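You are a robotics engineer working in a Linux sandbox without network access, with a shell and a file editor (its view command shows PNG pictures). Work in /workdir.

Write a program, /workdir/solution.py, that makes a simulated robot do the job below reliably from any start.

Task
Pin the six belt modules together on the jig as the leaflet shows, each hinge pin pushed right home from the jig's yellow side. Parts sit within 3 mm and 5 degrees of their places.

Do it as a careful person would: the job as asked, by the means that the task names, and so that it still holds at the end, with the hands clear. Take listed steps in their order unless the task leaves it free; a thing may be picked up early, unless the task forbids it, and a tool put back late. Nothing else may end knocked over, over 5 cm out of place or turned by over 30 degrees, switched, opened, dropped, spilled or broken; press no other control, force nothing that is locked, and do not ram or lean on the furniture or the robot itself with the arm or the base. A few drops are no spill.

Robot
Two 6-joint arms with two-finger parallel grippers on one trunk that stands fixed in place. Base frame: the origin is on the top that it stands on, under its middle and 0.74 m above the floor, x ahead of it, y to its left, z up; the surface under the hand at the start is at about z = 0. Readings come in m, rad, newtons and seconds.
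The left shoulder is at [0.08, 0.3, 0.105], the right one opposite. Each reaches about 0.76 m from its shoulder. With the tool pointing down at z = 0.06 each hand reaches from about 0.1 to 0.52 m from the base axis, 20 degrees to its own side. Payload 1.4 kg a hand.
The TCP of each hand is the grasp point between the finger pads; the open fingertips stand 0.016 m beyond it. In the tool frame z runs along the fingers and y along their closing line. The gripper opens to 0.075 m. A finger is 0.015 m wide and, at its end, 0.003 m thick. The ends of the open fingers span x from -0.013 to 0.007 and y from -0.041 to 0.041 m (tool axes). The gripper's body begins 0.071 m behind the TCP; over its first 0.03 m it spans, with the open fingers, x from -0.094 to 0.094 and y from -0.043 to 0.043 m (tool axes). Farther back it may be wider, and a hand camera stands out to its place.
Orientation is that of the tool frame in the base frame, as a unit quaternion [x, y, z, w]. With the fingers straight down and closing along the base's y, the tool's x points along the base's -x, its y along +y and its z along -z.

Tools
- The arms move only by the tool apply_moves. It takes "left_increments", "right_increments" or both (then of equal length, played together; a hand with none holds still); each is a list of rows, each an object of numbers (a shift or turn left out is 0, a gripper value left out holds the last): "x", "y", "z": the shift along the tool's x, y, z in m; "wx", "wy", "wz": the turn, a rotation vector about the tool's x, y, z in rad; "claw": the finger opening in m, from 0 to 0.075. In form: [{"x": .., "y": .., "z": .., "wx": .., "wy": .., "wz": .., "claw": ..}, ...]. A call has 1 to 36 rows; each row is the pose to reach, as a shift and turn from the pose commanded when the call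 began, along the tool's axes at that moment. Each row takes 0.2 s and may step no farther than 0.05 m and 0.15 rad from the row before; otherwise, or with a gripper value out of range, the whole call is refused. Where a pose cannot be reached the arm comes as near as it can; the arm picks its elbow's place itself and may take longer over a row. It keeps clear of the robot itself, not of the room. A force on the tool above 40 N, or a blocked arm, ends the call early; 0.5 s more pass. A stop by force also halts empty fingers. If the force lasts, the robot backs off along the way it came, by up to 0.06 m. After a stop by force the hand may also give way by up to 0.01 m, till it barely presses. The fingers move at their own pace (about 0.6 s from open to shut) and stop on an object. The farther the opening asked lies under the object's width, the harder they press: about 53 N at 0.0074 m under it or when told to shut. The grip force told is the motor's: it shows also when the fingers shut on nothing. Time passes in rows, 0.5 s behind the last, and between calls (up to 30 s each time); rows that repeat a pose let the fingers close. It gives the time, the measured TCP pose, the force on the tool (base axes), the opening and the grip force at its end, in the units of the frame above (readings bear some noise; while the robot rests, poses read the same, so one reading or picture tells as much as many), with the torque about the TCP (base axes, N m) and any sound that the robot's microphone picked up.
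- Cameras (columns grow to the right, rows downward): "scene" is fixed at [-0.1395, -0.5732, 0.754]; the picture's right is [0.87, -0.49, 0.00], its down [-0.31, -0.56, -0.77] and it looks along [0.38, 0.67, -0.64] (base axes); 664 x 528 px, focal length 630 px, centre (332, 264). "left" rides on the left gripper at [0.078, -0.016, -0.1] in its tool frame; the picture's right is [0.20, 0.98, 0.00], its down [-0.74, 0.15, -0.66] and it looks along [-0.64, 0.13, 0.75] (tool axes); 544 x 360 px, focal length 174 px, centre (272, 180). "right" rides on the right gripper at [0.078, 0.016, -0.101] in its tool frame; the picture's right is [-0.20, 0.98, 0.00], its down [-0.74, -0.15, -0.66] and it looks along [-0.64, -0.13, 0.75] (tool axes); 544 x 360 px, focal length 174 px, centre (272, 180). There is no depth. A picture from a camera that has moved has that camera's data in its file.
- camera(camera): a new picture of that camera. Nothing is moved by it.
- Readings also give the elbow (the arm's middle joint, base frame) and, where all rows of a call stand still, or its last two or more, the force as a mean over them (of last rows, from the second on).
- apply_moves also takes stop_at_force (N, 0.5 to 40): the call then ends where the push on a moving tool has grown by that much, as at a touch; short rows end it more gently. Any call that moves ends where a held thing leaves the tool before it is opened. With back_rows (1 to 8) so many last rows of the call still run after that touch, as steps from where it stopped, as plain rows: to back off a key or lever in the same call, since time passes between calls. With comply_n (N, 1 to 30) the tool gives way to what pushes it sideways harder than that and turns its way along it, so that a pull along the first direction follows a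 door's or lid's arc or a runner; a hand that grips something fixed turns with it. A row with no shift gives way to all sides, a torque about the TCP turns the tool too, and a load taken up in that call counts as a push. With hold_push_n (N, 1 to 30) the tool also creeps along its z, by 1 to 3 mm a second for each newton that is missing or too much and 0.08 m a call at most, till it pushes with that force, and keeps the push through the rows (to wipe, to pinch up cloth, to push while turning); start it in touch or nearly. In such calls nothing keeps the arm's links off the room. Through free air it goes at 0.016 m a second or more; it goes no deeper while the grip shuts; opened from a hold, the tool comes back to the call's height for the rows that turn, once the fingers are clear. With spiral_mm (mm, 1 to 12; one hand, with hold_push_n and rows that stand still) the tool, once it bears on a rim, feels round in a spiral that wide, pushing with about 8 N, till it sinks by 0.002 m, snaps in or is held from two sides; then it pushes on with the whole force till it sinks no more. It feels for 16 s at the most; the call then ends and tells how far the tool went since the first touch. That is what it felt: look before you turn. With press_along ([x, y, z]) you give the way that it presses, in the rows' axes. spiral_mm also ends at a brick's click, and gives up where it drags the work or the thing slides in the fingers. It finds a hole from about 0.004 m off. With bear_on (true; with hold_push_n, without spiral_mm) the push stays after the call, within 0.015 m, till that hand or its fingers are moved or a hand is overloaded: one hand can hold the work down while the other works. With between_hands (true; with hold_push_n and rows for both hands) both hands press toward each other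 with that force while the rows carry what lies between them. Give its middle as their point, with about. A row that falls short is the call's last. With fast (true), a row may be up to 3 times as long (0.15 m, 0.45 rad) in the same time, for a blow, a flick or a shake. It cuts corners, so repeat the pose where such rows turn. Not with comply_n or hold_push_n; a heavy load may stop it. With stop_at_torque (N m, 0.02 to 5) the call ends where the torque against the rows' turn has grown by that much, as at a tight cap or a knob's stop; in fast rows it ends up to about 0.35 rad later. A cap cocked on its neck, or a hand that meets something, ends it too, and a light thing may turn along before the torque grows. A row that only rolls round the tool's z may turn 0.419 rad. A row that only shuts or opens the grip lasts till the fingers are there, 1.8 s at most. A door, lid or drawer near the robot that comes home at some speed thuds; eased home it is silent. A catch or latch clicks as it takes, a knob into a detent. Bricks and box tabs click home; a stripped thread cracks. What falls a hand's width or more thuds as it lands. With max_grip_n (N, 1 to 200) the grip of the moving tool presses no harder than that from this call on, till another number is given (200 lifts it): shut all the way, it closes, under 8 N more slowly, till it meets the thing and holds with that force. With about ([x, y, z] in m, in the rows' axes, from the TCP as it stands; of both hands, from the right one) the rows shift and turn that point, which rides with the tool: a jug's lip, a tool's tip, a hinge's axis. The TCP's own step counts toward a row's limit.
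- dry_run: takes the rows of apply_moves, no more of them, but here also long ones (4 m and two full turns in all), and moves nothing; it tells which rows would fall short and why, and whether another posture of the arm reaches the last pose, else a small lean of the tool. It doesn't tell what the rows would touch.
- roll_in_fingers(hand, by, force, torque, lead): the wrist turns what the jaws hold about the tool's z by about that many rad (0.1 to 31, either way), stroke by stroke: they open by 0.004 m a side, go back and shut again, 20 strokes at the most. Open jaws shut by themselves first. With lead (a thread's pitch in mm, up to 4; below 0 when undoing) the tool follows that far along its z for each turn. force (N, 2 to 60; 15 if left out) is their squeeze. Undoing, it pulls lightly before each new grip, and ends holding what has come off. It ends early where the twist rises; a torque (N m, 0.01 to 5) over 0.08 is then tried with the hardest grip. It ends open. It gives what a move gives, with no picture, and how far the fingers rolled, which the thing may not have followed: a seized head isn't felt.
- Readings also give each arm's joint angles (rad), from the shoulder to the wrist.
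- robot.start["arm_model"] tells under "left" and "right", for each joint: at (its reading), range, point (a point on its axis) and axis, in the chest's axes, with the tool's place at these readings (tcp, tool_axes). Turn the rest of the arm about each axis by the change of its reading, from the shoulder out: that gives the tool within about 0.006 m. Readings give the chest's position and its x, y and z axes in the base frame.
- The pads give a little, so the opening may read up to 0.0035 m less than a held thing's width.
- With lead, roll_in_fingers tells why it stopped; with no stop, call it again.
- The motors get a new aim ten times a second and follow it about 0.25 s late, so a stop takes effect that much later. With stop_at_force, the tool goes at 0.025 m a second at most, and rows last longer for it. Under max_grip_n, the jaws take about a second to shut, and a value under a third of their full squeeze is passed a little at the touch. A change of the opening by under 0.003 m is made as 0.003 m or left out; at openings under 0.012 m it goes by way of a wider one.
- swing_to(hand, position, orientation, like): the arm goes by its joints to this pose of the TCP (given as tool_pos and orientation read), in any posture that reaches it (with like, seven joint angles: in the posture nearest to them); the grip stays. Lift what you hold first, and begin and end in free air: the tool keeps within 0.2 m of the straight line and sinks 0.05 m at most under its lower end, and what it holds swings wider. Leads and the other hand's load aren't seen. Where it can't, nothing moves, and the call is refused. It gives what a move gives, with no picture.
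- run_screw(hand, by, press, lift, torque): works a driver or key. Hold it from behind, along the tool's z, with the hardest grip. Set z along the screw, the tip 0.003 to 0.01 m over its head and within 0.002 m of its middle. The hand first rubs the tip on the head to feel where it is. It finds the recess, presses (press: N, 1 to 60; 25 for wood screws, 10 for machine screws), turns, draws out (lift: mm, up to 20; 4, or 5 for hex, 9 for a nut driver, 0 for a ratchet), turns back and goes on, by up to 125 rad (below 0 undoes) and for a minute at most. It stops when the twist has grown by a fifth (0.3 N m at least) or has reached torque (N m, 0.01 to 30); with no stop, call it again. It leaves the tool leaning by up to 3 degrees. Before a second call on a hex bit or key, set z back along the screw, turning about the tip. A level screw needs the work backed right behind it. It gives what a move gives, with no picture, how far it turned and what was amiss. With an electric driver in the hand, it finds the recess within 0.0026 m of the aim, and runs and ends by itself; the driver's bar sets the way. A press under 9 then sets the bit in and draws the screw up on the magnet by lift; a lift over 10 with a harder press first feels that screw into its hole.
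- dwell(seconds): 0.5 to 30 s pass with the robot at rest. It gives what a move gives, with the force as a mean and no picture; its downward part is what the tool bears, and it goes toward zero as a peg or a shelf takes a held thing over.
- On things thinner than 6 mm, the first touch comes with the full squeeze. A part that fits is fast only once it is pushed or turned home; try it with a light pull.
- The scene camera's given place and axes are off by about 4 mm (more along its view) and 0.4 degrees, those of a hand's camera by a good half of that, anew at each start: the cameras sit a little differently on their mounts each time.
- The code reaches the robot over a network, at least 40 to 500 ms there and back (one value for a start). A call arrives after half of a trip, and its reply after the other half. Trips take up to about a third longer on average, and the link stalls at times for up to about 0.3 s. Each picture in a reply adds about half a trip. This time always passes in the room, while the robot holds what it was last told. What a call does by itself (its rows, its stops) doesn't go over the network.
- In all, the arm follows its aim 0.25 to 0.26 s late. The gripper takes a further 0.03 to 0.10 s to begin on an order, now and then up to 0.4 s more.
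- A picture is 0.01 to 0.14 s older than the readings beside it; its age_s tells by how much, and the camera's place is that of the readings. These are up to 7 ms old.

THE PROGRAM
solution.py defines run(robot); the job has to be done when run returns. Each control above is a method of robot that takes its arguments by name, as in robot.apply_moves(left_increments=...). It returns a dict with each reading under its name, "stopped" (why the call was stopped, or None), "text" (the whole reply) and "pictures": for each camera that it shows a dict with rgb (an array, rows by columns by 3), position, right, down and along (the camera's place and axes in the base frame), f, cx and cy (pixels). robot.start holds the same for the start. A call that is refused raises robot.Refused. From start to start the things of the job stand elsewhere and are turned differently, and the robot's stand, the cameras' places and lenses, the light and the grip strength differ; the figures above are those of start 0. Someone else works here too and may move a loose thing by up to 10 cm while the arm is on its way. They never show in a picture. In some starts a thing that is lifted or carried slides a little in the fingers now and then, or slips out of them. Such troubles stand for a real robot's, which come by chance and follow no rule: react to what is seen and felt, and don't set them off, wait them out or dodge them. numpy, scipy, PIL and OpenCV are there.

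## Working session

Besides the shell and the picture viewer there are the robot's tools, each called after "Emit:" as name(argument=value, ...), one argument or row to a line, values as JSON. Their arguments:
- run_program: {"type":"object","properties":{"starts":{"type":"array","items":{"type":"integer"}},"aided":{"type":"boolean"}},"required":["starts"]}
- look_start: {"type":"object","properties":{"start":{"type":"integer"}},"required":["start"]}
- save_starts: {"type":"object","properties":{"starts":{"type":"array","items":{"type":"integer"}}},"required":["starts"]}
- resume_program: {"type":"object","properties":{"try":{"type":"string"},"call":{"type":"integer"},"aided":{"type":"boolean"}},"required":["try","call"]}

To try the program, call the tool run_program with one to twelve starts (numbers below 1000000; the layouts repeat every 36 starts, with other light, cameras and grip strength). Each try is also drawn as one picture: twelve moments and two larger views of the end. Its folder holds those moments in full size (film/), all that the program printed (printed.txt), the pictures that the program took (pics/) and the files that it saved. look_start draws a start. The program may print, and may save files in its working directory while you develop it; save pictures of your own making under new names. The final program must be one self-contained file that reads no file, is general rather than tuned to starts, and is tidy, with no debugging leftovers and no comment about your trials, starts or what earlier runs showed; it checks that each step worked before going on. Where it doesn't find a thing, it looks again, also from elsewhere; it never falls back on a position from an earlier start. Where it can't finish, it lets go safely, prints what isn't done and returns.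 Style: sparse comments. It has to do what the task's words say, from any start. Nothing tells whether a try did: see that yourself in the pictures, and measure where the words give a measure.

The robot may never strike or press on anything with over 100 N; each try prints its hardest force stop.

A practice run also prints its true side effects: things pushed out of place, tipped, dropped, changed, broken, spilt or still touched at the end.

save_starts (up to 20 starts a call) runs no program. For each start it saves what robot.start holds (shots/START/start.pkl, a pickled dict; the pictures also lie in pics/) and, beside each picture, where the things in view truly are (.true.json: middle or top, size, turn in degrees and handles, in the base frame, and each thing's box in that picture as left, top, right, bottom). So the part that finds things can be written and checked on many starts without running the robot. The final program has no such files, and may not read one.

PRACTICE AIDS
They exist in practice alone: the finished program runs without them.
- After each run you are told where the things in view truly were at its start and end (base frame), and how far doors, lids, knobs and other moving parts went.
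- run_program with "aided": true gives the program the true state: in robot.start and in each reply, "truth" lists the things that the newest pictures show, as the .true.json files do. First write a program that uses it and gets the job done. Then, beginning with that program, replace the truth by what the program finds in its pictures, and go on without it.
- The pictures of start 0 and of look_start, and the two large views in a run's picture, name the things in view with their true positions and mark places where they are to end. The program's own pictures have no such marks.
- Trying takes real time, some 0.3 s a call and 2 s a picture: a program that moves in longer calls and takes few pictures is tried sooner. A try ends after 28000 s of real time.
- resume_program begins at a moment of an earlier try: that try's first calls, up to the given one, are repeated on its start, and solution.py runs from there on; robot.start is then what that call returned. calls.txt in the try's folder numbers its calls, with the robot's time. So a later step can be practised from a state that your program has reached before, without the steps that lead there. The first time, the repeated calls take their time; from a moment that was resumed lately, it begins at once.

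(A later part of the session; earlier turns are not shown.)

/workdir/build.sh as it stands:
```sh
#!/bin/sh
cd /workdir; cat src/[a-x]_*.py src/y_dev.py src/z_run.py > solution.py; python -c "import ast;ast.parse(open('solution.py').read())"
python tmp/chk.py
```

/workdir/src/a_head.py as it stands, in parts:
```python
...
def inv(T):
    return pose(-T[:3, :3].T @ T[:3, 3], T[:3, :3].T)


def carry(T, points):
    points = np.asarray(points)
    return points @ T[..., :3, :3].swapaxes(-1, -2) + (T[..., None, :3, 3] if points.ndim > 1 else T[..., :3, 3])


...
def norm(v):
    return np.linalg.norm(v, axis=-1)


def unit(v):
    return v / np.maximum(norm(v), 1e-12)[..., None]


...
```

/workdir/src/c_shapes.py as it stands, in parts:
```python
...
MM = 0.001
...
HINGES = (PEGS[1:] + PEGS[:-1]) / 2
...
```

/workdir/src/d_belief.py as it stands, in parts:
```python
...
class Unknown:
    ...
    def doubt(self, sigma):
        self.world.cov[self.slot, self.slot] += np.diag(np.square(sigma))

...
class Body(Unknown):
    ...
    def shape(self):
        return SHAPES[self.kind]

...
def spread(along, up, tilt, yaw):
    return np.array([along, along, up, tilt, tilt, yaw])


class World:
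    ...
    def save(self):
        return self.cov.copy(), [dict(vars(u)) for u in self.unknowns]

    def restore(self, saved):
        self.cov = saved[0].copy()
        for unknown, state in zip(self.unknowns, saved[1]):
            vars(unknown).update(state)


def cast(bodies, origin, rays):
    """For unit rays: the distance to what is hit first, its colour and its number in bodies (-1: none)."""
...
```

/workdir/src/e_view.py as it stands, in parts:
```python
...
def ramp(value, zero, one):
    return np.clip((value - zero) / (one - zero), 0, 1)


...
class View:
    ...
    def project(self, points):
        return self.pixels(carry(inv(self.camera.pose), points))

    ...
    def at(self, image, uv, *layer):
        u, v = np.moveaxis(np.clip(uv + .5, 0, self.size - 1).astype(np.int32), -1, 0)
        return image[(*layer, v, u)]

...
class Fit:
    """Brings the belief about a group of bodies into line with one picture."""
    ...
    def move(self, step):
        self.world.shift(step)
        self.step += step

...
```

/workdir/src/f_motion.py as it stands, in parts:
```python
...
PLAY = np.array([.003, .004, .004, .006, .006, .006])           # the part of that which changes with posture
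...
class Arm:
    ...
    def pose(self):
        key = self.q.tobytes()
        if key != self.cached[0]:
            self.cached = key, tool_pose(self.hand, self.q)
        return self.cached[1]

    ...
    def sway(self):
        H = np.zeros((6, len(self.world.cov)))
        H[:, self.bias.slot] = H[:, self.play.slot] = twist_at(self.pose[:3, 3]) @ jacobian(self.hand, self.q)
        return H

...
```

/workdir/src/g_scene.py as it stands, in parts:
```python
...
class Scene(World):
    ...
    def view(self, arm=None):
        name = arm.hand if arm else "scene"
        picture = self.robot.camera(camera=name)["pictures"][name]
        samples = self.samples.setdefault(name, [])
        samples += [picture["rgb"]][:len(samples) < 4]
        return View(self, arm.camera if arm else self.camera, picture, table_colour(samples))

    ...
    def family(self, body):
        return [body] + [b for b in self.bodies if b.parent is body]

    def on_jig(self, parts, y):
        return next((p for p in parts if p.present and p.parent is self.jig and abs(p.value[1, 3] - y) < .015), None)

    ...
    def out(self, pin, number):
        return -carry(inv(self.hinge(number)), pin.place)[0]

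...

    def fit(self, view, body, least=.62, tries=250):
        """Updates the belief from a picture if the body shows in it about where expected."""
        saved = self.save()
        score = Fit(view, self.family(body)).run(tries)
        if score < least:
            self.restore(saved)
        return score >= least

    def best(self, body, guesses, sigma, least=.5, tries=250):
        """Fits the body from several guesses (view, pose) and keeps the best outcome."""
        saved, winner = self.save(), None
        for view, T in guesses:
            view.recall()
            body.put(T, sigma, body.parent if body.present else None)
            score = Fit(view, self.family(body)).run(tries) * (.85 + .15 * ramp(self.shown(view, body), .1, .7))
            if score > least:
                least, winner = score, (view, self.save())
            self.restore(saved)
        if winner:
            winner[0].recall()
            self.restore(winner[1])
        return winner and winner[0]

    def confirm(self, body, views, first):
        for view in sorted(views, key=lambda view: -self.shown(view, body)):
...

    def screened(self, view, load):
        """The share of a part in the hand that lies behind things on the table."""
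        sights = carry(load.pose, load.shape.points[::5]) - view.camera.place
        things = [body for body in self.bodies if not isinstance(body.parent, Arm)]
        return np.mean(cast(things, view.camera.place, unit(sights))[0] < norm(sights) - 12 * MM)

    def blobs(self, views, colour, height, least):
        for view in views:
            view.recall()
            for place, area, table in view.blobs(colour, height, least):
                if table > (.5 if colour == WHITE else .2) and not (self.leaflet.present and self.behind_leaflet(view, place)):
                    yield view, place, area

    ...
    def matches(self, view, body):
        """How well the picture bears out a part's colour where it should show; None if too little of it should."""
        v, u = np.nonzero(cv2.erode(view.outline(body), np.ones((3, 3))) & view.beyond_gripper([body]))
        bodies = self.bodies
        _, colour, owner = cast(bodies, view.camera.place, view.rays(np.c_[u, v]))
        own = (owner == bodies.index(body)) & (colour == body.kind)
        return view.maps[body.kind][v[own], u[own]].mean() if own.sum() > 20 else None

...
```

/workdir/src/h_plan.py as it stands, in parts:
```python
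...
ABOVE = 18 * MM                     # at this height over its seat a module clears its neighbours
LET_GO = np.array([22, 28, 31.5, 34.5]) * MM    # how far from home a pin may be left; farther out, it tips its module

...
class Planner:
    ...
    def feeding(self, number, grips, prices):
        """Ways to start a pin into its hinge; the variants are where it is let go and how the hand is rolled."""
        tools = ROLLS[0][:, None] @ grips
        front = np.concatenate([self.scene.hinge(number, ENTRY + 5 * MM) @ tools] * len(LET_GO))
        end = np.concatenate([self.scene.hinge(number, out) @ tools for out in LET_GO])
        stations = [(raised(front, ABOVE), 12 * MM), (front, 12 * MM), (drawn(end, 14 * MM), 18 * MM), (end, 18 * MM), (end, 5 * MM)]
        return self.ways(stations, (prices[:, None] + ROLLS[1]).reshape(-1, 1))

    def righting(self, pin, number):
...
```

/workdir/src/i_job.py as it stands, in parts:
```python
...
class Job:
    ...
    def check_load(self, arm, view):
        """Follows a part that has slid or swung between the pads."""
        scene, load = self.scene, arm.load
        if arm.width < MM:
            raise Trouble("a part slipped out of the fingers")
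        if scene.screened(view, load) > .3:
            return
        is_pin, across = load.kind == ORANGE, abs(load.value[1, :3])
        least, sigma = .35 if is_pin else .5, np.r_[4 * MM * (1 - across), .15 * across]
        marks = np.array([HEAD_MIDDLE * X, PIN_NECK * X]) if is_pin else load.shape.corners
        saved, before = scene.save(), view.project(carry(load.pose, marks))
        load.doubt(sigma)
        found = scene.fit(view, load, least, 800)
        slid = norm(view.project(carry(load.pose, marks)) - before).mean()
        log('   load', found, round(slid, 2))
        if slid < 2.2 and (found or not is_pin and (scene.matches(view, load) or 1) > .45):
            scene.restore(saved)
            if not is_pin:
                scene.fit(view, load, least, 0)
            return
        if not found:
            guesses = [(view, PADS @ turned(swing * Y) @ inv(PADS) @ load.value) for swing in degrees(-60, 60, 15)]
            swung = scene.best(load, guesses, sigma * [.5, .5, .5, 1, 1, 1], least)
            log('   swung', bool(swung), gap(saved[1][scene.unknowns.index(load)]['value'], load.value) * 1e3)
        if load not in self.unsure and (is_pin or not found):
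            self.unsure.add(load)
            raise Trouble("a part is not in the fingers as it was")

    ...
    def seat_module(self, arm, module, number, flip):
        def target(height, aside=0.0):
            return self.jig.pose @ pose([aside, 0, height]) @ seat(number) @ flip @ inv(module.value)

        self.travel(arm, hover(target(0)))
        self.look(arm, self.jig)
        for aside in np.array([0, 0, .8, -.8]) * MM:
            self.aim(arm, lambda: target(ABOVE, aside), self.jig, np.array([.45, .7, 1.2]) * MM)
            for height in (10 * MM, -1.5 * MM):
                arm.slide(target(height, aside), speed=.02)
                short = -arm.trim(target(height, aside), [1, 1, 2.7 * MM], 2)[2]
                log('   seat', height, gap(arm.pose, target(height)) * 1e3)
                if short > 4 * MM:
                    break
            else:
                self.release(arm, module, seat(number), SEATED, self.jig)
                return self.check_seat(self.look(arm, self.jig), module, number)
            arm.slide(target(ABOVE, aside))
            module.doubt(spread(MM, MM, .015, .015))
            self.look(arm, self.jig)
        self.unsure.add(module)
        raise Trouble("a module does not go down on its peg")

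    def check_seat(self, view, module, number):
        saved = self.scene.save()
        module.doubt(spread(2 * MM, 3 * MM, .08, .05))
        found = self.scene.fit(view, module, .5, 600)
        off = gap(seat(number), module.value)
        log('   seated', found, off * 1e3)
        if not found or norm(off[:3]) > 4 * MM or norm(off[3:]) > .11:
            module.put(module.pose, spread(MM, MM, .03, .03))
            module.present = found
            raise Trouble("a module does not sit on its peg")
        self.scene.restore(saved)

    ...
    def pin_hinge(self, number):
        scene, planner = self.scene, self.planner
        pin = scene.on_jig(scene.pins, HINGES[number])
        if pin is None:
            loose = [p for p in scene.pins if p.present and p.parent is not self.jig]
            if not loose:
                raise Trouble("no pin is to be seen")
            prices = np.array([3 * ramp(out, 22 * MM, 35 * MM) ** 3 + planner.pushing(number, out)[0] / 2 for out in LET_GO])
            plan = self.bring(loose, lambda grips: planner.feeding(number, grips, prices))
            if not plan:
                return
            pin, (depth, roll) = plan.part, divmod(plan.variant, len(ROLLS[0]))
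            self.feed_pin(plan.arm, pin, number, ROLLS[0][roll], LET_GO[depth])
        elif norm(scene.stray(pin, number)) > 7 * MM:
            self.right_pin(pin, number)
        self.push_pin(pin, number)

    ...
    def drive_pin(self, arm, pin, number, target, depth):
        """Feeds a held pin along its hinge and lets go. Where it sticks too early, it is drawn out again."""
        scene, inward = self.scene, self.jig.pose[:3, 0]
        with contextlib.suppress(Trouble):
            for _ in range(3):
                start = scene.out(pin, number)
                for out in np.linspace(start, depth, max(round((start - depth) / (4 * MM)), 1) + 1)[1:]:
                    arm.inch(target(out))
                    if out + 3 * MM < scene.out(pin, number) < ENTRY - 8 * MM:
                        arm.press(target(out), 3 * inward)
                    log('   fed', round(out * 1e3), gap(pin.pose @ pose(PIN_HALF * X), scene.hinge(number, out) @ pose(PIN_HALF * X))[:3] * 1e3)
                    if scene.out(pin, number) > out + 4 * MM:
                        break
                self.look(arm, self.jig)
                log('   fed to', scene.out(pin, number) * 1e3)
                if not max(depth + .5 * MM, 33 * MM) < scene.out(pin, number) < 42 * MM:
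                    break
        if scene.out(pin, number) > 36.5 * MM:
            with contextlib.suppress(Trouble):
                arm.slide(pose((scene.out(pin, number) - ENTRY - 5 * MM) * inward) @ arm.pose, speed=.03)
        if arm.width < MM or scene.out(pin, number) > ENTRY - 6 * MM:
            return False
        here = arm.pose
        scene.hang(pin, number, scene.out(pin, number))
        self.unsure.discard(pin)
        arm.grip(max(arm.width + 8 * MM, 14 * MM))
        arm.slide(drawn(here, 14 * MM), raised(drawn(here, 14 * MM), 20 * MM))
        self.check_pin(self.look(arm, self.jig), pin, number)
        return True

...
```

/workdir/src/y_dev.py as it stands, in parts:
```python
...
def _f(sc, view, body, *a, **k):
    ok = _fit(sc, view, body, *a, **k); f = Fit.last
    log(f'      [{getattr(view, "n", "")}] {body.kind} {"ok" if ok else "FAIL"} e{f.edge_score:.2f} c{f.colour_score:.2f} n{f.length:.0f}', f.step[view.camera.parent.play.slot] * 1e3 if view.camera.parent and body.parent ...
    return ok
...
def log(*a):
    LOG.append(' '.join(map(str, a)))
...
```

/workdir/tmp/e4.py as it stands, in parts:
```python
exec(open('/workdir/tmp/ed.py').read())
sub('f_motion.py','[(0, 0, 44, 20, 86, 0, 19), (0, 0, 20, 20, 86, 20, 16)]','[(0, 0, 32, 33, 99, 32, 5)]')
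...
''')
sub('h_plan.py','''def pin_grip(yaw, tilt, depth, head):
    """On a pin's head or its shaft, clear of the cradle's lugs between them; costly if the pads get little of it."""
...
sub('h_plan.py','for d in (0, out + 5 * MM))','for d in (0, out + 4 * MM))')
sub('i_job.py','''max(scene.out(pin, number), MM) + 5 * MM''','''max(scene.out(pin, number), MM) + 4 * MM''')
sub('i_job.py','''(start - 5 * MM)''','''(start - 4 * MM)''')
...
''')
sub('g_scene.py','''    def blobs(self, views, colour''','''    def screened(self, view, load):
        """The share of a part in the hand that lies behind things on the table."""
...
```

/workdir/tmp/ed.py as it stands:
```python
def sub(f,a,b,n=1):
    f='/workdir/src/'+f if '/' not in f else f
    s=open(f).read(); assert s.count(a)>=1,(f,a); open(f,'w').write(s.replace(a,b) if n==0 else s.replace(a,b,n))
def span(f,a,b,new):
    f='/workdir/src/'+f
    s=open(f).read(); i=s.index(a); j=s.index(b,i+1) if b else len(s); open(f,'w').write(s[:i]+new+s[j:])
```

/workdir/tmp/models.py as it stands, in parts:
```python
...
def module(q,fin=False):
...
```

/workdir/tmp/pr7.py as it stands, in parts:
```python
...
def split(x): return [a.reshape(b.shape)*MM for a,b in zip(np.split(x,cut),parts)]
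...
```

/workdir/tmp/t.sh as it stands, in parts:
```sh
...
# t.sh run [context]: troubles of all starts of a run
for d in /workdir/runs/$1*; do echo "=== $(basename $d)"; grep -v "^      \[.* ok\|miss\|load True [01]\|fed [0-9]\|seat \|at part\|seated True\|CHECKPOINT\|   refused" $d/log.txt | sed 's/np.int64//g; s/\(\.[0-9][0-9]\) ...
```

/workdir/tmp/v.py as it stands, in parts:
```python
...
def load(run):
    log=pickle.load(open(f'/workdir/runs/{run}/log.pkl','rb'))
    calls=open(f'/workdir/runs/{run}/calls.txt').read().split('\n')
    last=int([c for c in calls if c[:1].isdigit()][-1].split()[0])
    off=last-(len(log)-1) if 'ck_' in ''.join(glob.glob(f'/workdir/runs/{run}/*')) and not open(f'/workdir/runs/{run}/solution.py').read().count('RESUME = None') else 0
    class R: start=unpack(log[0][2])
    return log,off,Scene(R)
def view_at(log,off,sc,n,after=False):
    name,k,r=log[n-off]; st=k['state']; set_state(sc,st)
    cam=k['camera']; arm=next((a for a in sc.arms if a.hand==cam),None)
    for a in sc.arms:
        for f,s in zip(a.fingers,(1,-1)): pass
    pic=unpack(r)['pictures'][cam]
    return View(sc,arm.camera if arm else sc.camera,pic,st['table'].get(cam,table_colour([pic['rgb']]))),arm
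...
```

```bash
cd /workdir && export OMP_NUM_THREADS=1 && awk '/CHECKPOINT pin 5/{f=1} f' runs/035_start291/log.txt | sed 's/np.int64//g; s/\(\.[0-9][0-9]\)[0-9]*/\1/g' | grep -v "jig ok\|refused\|rack ok" | cut -c1-170 | head -120;  python tmp/v.py 035_start291 179 182 185 187 190 -c
```

```text
CHECKPOINT pin 5 is not home 155
PLAN 4 [ 228.7 -572.6   20.6] right 12.57 turn 3 grip 14 variant 0 rest [300.  -17.2   0. ] [(0, 0, 72), (0, 34, 72)]
   miss [-1.1 -0.2  0.4 -2.7  5.4  0.9]
   at part [-0.6 -0.8  0.5 -5.2  5.9  1.9]
   width 0.01
      [166] 4 ok e0.66 c0.89 n244 
   load True 0.61
      [168] 4 ok e0.47 c0.93 n255 
   load True 0.47
CHECKPOINT pin 5 is not home 171
PLAN 4 [299.9 -17.2   4.5] left 11.42 turn 3 grip 72 variant 34 rest None []
      [176] rack FAIL e0.74 c0.26 n54 [ 0.   0.  -0.   0.1  0.  -0. ]
      [176] 4 ok e0.70 c0.89 n169 [ 0.  -0.  -0.   0.   0.1  0. ]
      [178] rack FAIL e0.00 c0.00 n0 [0. 0. 0. 0. 0. 0.]
      [178] 4 ok e0.67 c0.85 n180 [ 0.  -0.2 -0.1  0.3  0.3 -0.2]
   miss [ 0.7  0.6  1.4 -0.5 -2.6 11. ]
      [182] rack FAIL e0.00 c0.00 n0 [0. 0. 0. 0. 0. 0.]
      [182] 4 ok e0.49 c0.80 n194 [ 0.1 -0.2 -0.1  0.4  0.5 -0.2]
   at part [-0.6  0.7 -1.2  3.6 -0.6 -0.6]
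   width 0.00
      [185] rack FAIL e0.60 c0.20 n71 [ 0.   0.  -0.1  0.1  0.1  0. ]
      [185] 4 ok e0.73 c0.78 n91 
   load True 0.84
      [187] 4 FAIL e0.05 c0.61 n5 
   load False 0.0
   swung True [   -5.7     0.      8.5    -0.  -1051.5     0. ]
TROUBLE pin 5 is not home a part is not in the fingers as it was
CHECKPOINT pin 5 is not home 188
PLAN 4 [ 144.  -267.6   74.5] left 19.78 turn 0 grip 0 variant 1 rest [300.  -17.3   0. ] [(0, 0, 62), (0, 33, 62)]
      [190] 4 ok e0.30 c0.51 n146 
   load True 1.39
CHECKPOINT pin 5 is not home 193
PLAN 4 [ 229.7 -530.3   20.7] right 17.91 turn 3 grip 2 variant 0 rest [200.   43.2   0. ] [(0, 0, 72), (0, 34, 72)]
   miss [-0.4 -0.7  0.1 -1.2 -0.6  1.6]
   at part [-0.2 -1.1  0.2 -7.   2.5 -0.4]
   width 0.01
      [205] 4 ok e0.73 c0.83 n53 
   load True 0.88
      [207] 4 ok e0.77 c0.81 n52 
   load True 0.88
CHECKPOINT pin 5 is not home 210
PLAN 4 [200.1  43.3   4.5] left 14.06 turn 3 grip 72 variant 34 rest None []
      [215] 4 ok e0.69 c0.87 n165 [-0.1 -0.1 -0.1  0.3  0.1 -0.2]
      [217] 4 ok e0.77 c0.81 n179 [-0.1 -0.1 -0.   0.2  0.  -0.2]
   miss [-0.2 -0.2  0.2  3.3  1.7  4.3]
      [219] 4 ok e0.66 c0.69 n190 [-0.2 -0.3  0.1  0.5 -0.2 -0.1]
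   at part [-0.9  0.   0.1  2.  -0.5 -4.4]
   width 0.00
      [222] 4 ok e0.88 c0.89 n94 
   load True 0.34
   miss [ 1.7 -0.9  0.5 -3.9  0.3  2.3]
   miss [-0.7 -0.9 -1.  -0.3  0.6 -2.8]
   miss [ 0.1 -0.7  0.4 -4.9  0.3 -2.3]
   fed 57 [ 0.9  1.6 -0.8]
   fed 53 [-1.2  0.6 -0.3]
   fed 48 [ 0.6 -0.5  0.3]
   fed 44 [ 0.1 -0.6 -0.4]
   fed 40 [-0.5  0.4  0.4]
   fed 36 [0.7 0.4 0.3]
   fed 32 [0.5 0.1 0.5]
   fed to 33.58
   fed 32 [-0.1  0.8 -0.3]
   fed to 31.52
      [243] 4 FAIL e0.07 c0.65 n3 
   pin out 31.51 None [ 0.  -0.2 -2. ]
PUSH 4 left 4.49 lean 0 roll -30 yaw 270
   miss [-0.   0.1 -0.2  1.4 -2.9  1.7]
   pushed [  5.5   0.6   0.1  -2.6 -13.9  11.2]
      [260] 4 ok e0.78 c0.80 n56 
   pin out -0.29 0.93 [ 0.  -0.2  0.1]
CHECKPOINT pin 4 is not home 260
PLAN 4 [300.1 -17.3   4.5] left 6.19 turn 3 grip 63 variant 20 rest None []
      [263] 4 ok e0.60 c0.87 n129 [ 1.5  1.5  2.1  2.7 -3.5  0.1]
      [265] 4 ok e0.72 c0.88 n147 [ 0.1 -0.8 -0.4  0.2 -0.1  0. ]
   miss [ 1.3  0.5  1.2  2.1 -3.  -3.1]
      [268] 4 ok e0.75 c0.81 n154 [ 0.4  0.1  0.2  0.3 -0.2  0.2]
   at part [ 0.8  0.3  0.5  0.5 -2.1 -2.8]
   width 0.00
      [271] 4 ok e0.85 c0.83 n84 
   load True 1.62
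      [273] 4 ok e0.96 c0.81 n82 
   load True 1.53
      [275] rack FAIL e0.51 c0.72 n1138 [ 0.1 -0.1  0.   0.  -0.3 -0.4]
      [275] 4 ok e0.84 c0.84 n84 
   load True 1.77
   miss [ 0.8 -0.1  0.5 -1.8 -1.3  3.1]
   fed 58 [ 0.5  1.2 -0.7]
   fed 53 [3.1 1.4 0.5]
   fed 49 [7.  1.1 0.9]
      [279] 4 ok e0.88 c0.84 n84 
   load True 1.58
   fed to 58.08
      [282] 4 ok e0.88 c0.84 n84 
   load True 1.58
   miss [-1.7 -1.2  0.5 -3.8  2.5 -6. ]
      [284] rack FAIL e0.51 c0.73 n1129 [ 0.1  0.   0.  -0.   0.1 -0. ]
      [284] 4 ok e0.77 c0.85 n83 
   load True 1.8
   miss [ 0.8  0.8  1.   1.5 -0.2  4.7]
      [286] rack FAIL e0.52 c0.71 n1153 [ 0.2 -0.4  0.3 -0.3 -0.3 -0.5]
      [286] 4 ok e0.87 c0.83 n84 
   load True 1.64
   miss [-1.  -0.3 -2.2  2.2 -2.7 -3.8]
      [288] rack FAIL e0.51 c0.73 n1153 [-0.2  0.5 -0.5  0.4  0.2  0.2]
      [288] 4 ok e0.90 c0.84 n84 
   load True 1.61
   miss [-0.2 -0.2 -0.5 -2.5  3.3 -2.2]
   fed 57 [0.5 0.2 3.2]
   fed 53 [4.4 0.2 1. ]
      [291] 4 ok e0.86 c0.83 n84 
   load True 1.65
   fed to 58.35
      [294] 4 ok e0.87 c0.84 n84 
   load True 1.69
   miss [-1.   0.3 -1.5  3.5  3.7  0.2]
      [296] 4 ok e0.87 c0.83 n84 
   load True 1.69
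   miss [-0.3  0.4 -0.2  1.4  1.   1. ]
   fed 57 [ 0.6  0.2 -1.7]
   fed 53 [ 0.9 -0.2 -2. ]Traceback (most recent call last):
  File "/workdir/tmp/v.py", line 22, in <module>
    v,arm=view_at(log,off,sc,n)
          ~~~~~~~^^^^^^^^^^^^^^
  File "/workdir/tmp/v.py", line 12, in view_at
    name,k,r=log[n-off]; st=k['state']; set_state(sc,st)
                            ~^^^^^^^^^
KeyError: 'state'
```

View /workdir/tmp/a.png

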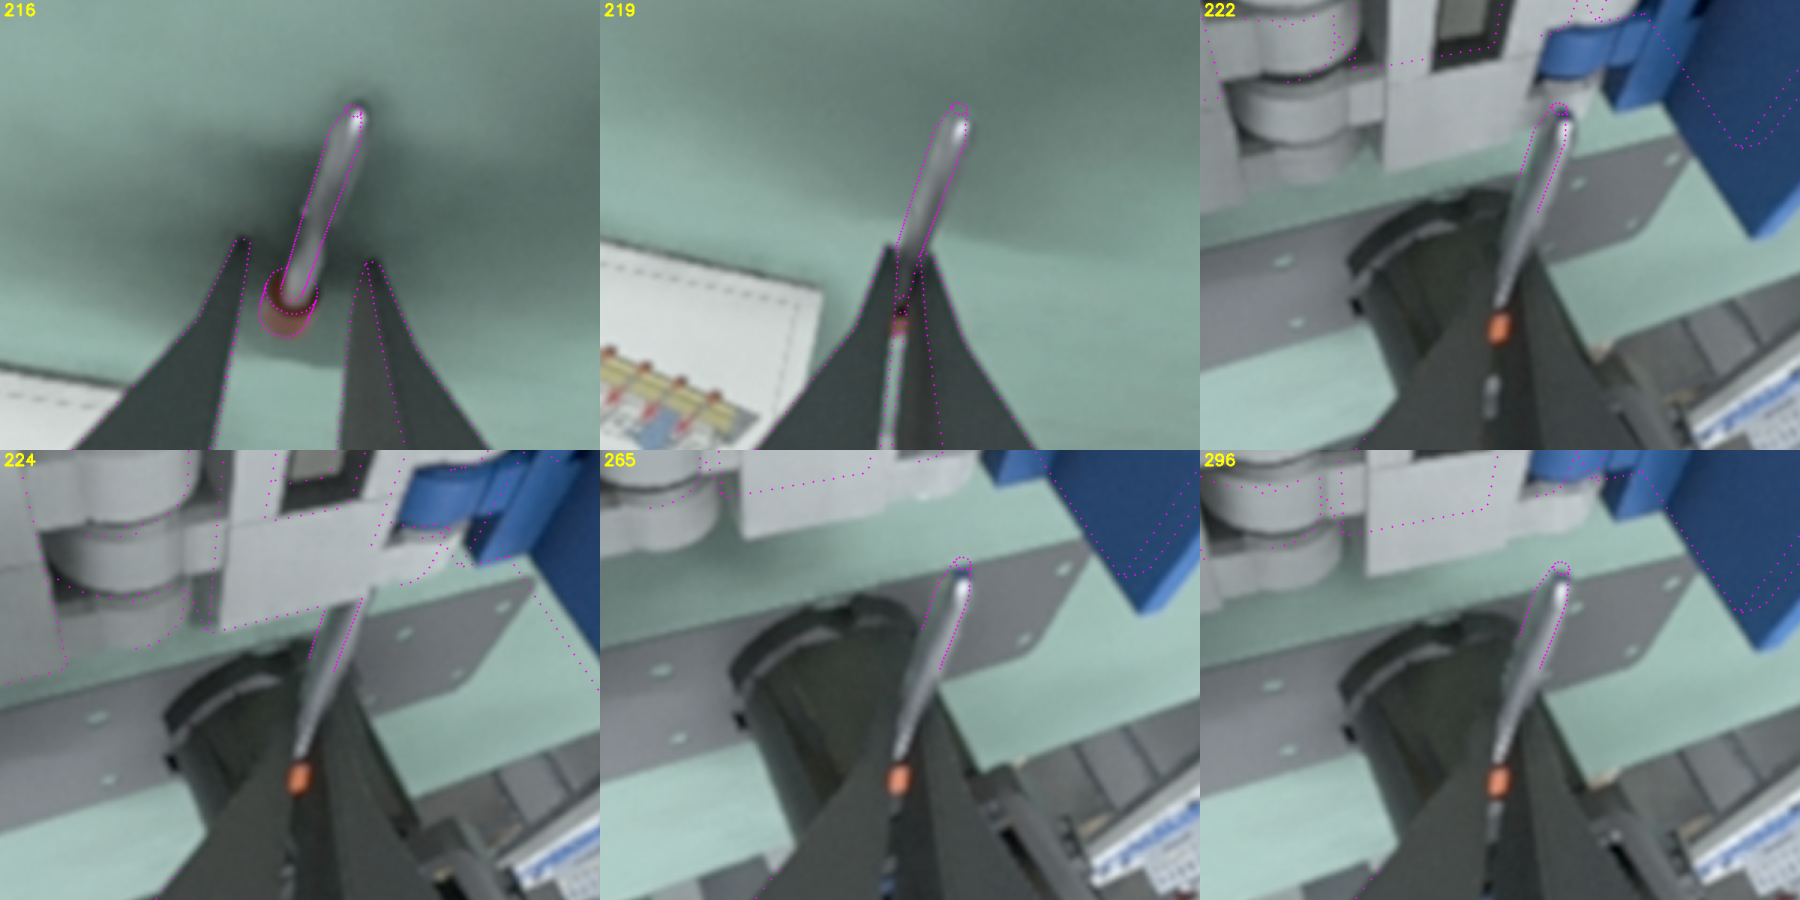

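```bash
cd /workdir && export OMP_NUM_THREADS=1 && cat > tmp/e1.py <<'E'
exec(open('/workdir/tmp/ed.py').read())
span('g_scene.py','    def fit(self, view, body','    def best(','''    def fit(self, view, body, least=.62, tries=250):
        """Updates the belief from a picture if the body shows in it about where expected; gives the score, else 0."""
        saved, first = self.save(), Fit(view, self.family(body))
        score = first.run(tries)
        if body is self.jig and score < .85 and view.camera.parent:
            score = self.slide_jig(view, saved, first.step, score)
        if score < least:
            self.restore(saved)
        return score * (score >= least)

    def slide_jig(self, view, prior, step, score):
        """The jig's long edges fit anywhere along it, so a poor fit is tried again from shifted places."""
        winner = self.save()
        for shift in np.array([-9, -4.5, 4.5, 9]) * MM:
            self.restore(prior)
            view.camera.parent.play.doubt(2 * PLAY)
            fit, H = Fit(view, self.family(self.jig)), self.jig.sway() - view.camera.sway()
            fit.move(step + self.cov @ H.T @ np.linalg.solve(H @ self.cov @ H.T, np.r_[shift * self.jig.pose[:3, 1], 0, 0, 0]))
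            if (other := fit.run(0) - .03) > score:
                score, winner = other, self.save()
        self.restore(winner)
        return score

''')
span('g_scene.py','    def screened(','    def blobs(','''    def screened(self, view, load):
        """The share of a part in the hand that lies behind things on the table or before an arm."""
        points = carry(load.pose, load.shape.points[::5])
        things, sights = [body for body in self.bodies if not isinstance(body.parent, Arm)], points - view.camera.place
        behind = cast(things, view.camera.place, unit(sights))[0] < norm(sights) - 12 * MM
        return np.mean(behind | ~view.at(view.open, view.project(points)))

''')
sub('i_job.py','''        load.doubt(sigma)
        found = scene.fit(view, load, least, 800)
''','''        stayed = scene.fit(view, load, 0, 0)
        scene.restore(saved)
        load.doubt(sigma)
        found = scene.fit(view, load, least, 800)
''')
sub('i_job.py','''        log('   load', found, round(slid, 2))
        if slid < 2.2 and (found or not is_pin and (scene.matches(view, load) or 1) > .45):
''','''        log('   load', round(stayed, 2), round(found, 2), round(slid, 2))
        if found and (slid < 2.2 or is_pin and found < stayed + .15) or not (found or is_pin) and (scene.matches(view, load) or 1) > .45:
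''')
sub('i_job.py','for height in (10 * MM, -1.5 * MM):','for height in (8 * MM, -1.5 * MM):')
sub('i_job.py','''            module.doubt(spread(MM, MM, .015, .015))
''','''            module.doubt(spread(MM, MM, .015, .015))
            arm.play.doubt(2 * PLAY)
''')
sub('h_plan.py','''LET_GO = np.array([22, 28, 31.5, 34.5]) * MM    # how far from home a pin may be left; farther out, it tips its module''',
'''LET_GO = np.array([22, 28, 31.5, 34.5, 38]) * MM    # how far from home a pin may be left
TIPPING = 36.5 * MM                 # farther out than this, it tips a module that isn't pinned on its other side''')
sub('i_job.py','''for out in LET_GO])
''','''for out in LET_GO])
            if number == 0 or not scene.on_jig(scene.pins, HINGES[number - 1]):
                prices[LET_GO > TIPPING] = np.inf
''')
sub('i_job.py','''3 * ramp(out, 22 * MM, 35 * MM) ** 3 +''','''3 * ((out - LET_GO[0]) / (13 * MM)) ** 3 +''')
sub('i_job.py','''if scene.out(pin, number) > 36.5 * MM:''','''if scene.out(pin, number) > max(TIPPING, depth + 2 * MM):''')
sub('y_dev.py','''    log(f'      [{getattr(view, "n", "")}] {body.kind} {"ok" if ok else "FAIL"} e''','''    log(f'      [{getattr(view, "n", "")}] {body.kind} {"ok" if ok else "FAIL"} s{ok:.2f} e''')
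E
python tmp/e1.py && ./build.sh && grep -n "scene.fit\|self.fit" src/*.py | cut -c1-170; sed -i 's/load True \[01\]/load [0-9.]* 0.[0-9]* [01]/' tmp/t.sh; sed -i 's/seated True/seated 0\\.[1-9]/' tmp/t.sh; cat tmp/t.sh; python - <<'E'
exec(open('/workdir/tmp/v.py').read().split("if __name__")[0])
for run,ns in (('035_start307',(219,222,224,227,265,296)),('035_start291',(185,187,205)),('035_start289',(160,170))):
    L,off,sc=load(run)
    for n in ns:
        if 'state' not in L[n][1]: continue
        v,arm=view_at(L,off,sc,n)
        if arm.load: print(run,n,sc.screened(v,arm.load))
L,off,sc=load('035_start288')
for n in (30,32,34,45):
    v,arm=view_at(L,off,sc,n); print(n,sc.fit(v,sc.jig),carry(inv(sc.jig.pose),arm.pose[:3,3])*1e3)
E
```

```text
src/g_scene.py:138:                self.fit(view, body, tries=800)
src/i_job.py:34:            if (body in needed or scene.shown(view, body) > .3) and not scene.fit(view, body) and body in needed:
src/i_job.py:39:                if not scene.fit(view, body, .45, 1000):
src/i_job.py:57:        stayed = scene.fit(view, load, 0, 0)
src/i_job.py:60:        found = scene.fit(view, load, least, 800)
src/i_job.py:66:                scene.fit(view, load, least, 0)
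src/i_job.py:213:        found = self.scene.fit(view, module, .5, 600)
src/i_job.py:305:        scene.fit(view, pin, .3, 400)
#!/bin/bash
# t.sh run [context]: troubles of all starts of a run
for d in /workdir/runs/$1*; do echo "=== $(basename $d)"; grep -v "^      \[.* ok\|miss\|load [0-9.]* 0.[0-9]* [01]\|fed [0-9]\|seat \|at part\|seated 0\.[1-9]\|CHECKPOINT\|   refused" $d/log.txt | sed 's/np.int64//g; s/\(\.[0-9][0-9]\)[0-9]*/\1/g; s/hand out of reach, approached as far as the arm can//' | cut -c1-200 | grep -B${2:-2} TROUBLE | uniq; done
035_start307 219 0.0
035_start307 222 0.7150259067357513
035_start307 224 0.7616580310880829
035_start307 227 0.0
035_start307 265 0.7098445595854922
035_start307 296 0.7202072538860104
035_start291 185 0.0
035_start291 187 0.8652849740932642
035_start291 205 0.0Traceback (most recent call last):
  File "<stdin>", line 7, in <module>
AttributeError: 'NoneType' object has no attribute 'load'
```

```bash
cd /workdir && export OMP_NUM_THREADS=1 && sed -i 's/module.present = found$/module.present = bool(found)/' src/i_job.py && ./build.sh && python - <<'E'
exec(open('/workdir/tmp/v.py').read().split("if __name__")[0])
L,off,sc=load('035_start288')
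for n in (30,32,34,45,56):
    v,arm=view_at(L,off,sc,n); a=carry(inv(sc.jig.pose),arm.pose[:3,3])*1e3; print(n,a,sc.fit(v,sc.jig),carry(inv(sc.jig.pose),arm.pose[:3,3])*1e3)
E
```

```text
30 [ -0.1 110.5 110.1] 0.8087270227612617 [ -3.3 114.7 109.1]
32 [ 1.1 98.9 70.3] 0.7271710133686902 [  0.4 106.1  70.8]
34 [-0.1 99.3 70.7] 0.7304808600712942 [ -0.4 107.8  71.7]
45 [-0.1 99.9 72.2] 0.7417504608285818 [ -0.1 107.8  73.6]
56 [-0.8 99.9 71. ] 0.7859335416180047 [ -1.  108.9  72.6]
```

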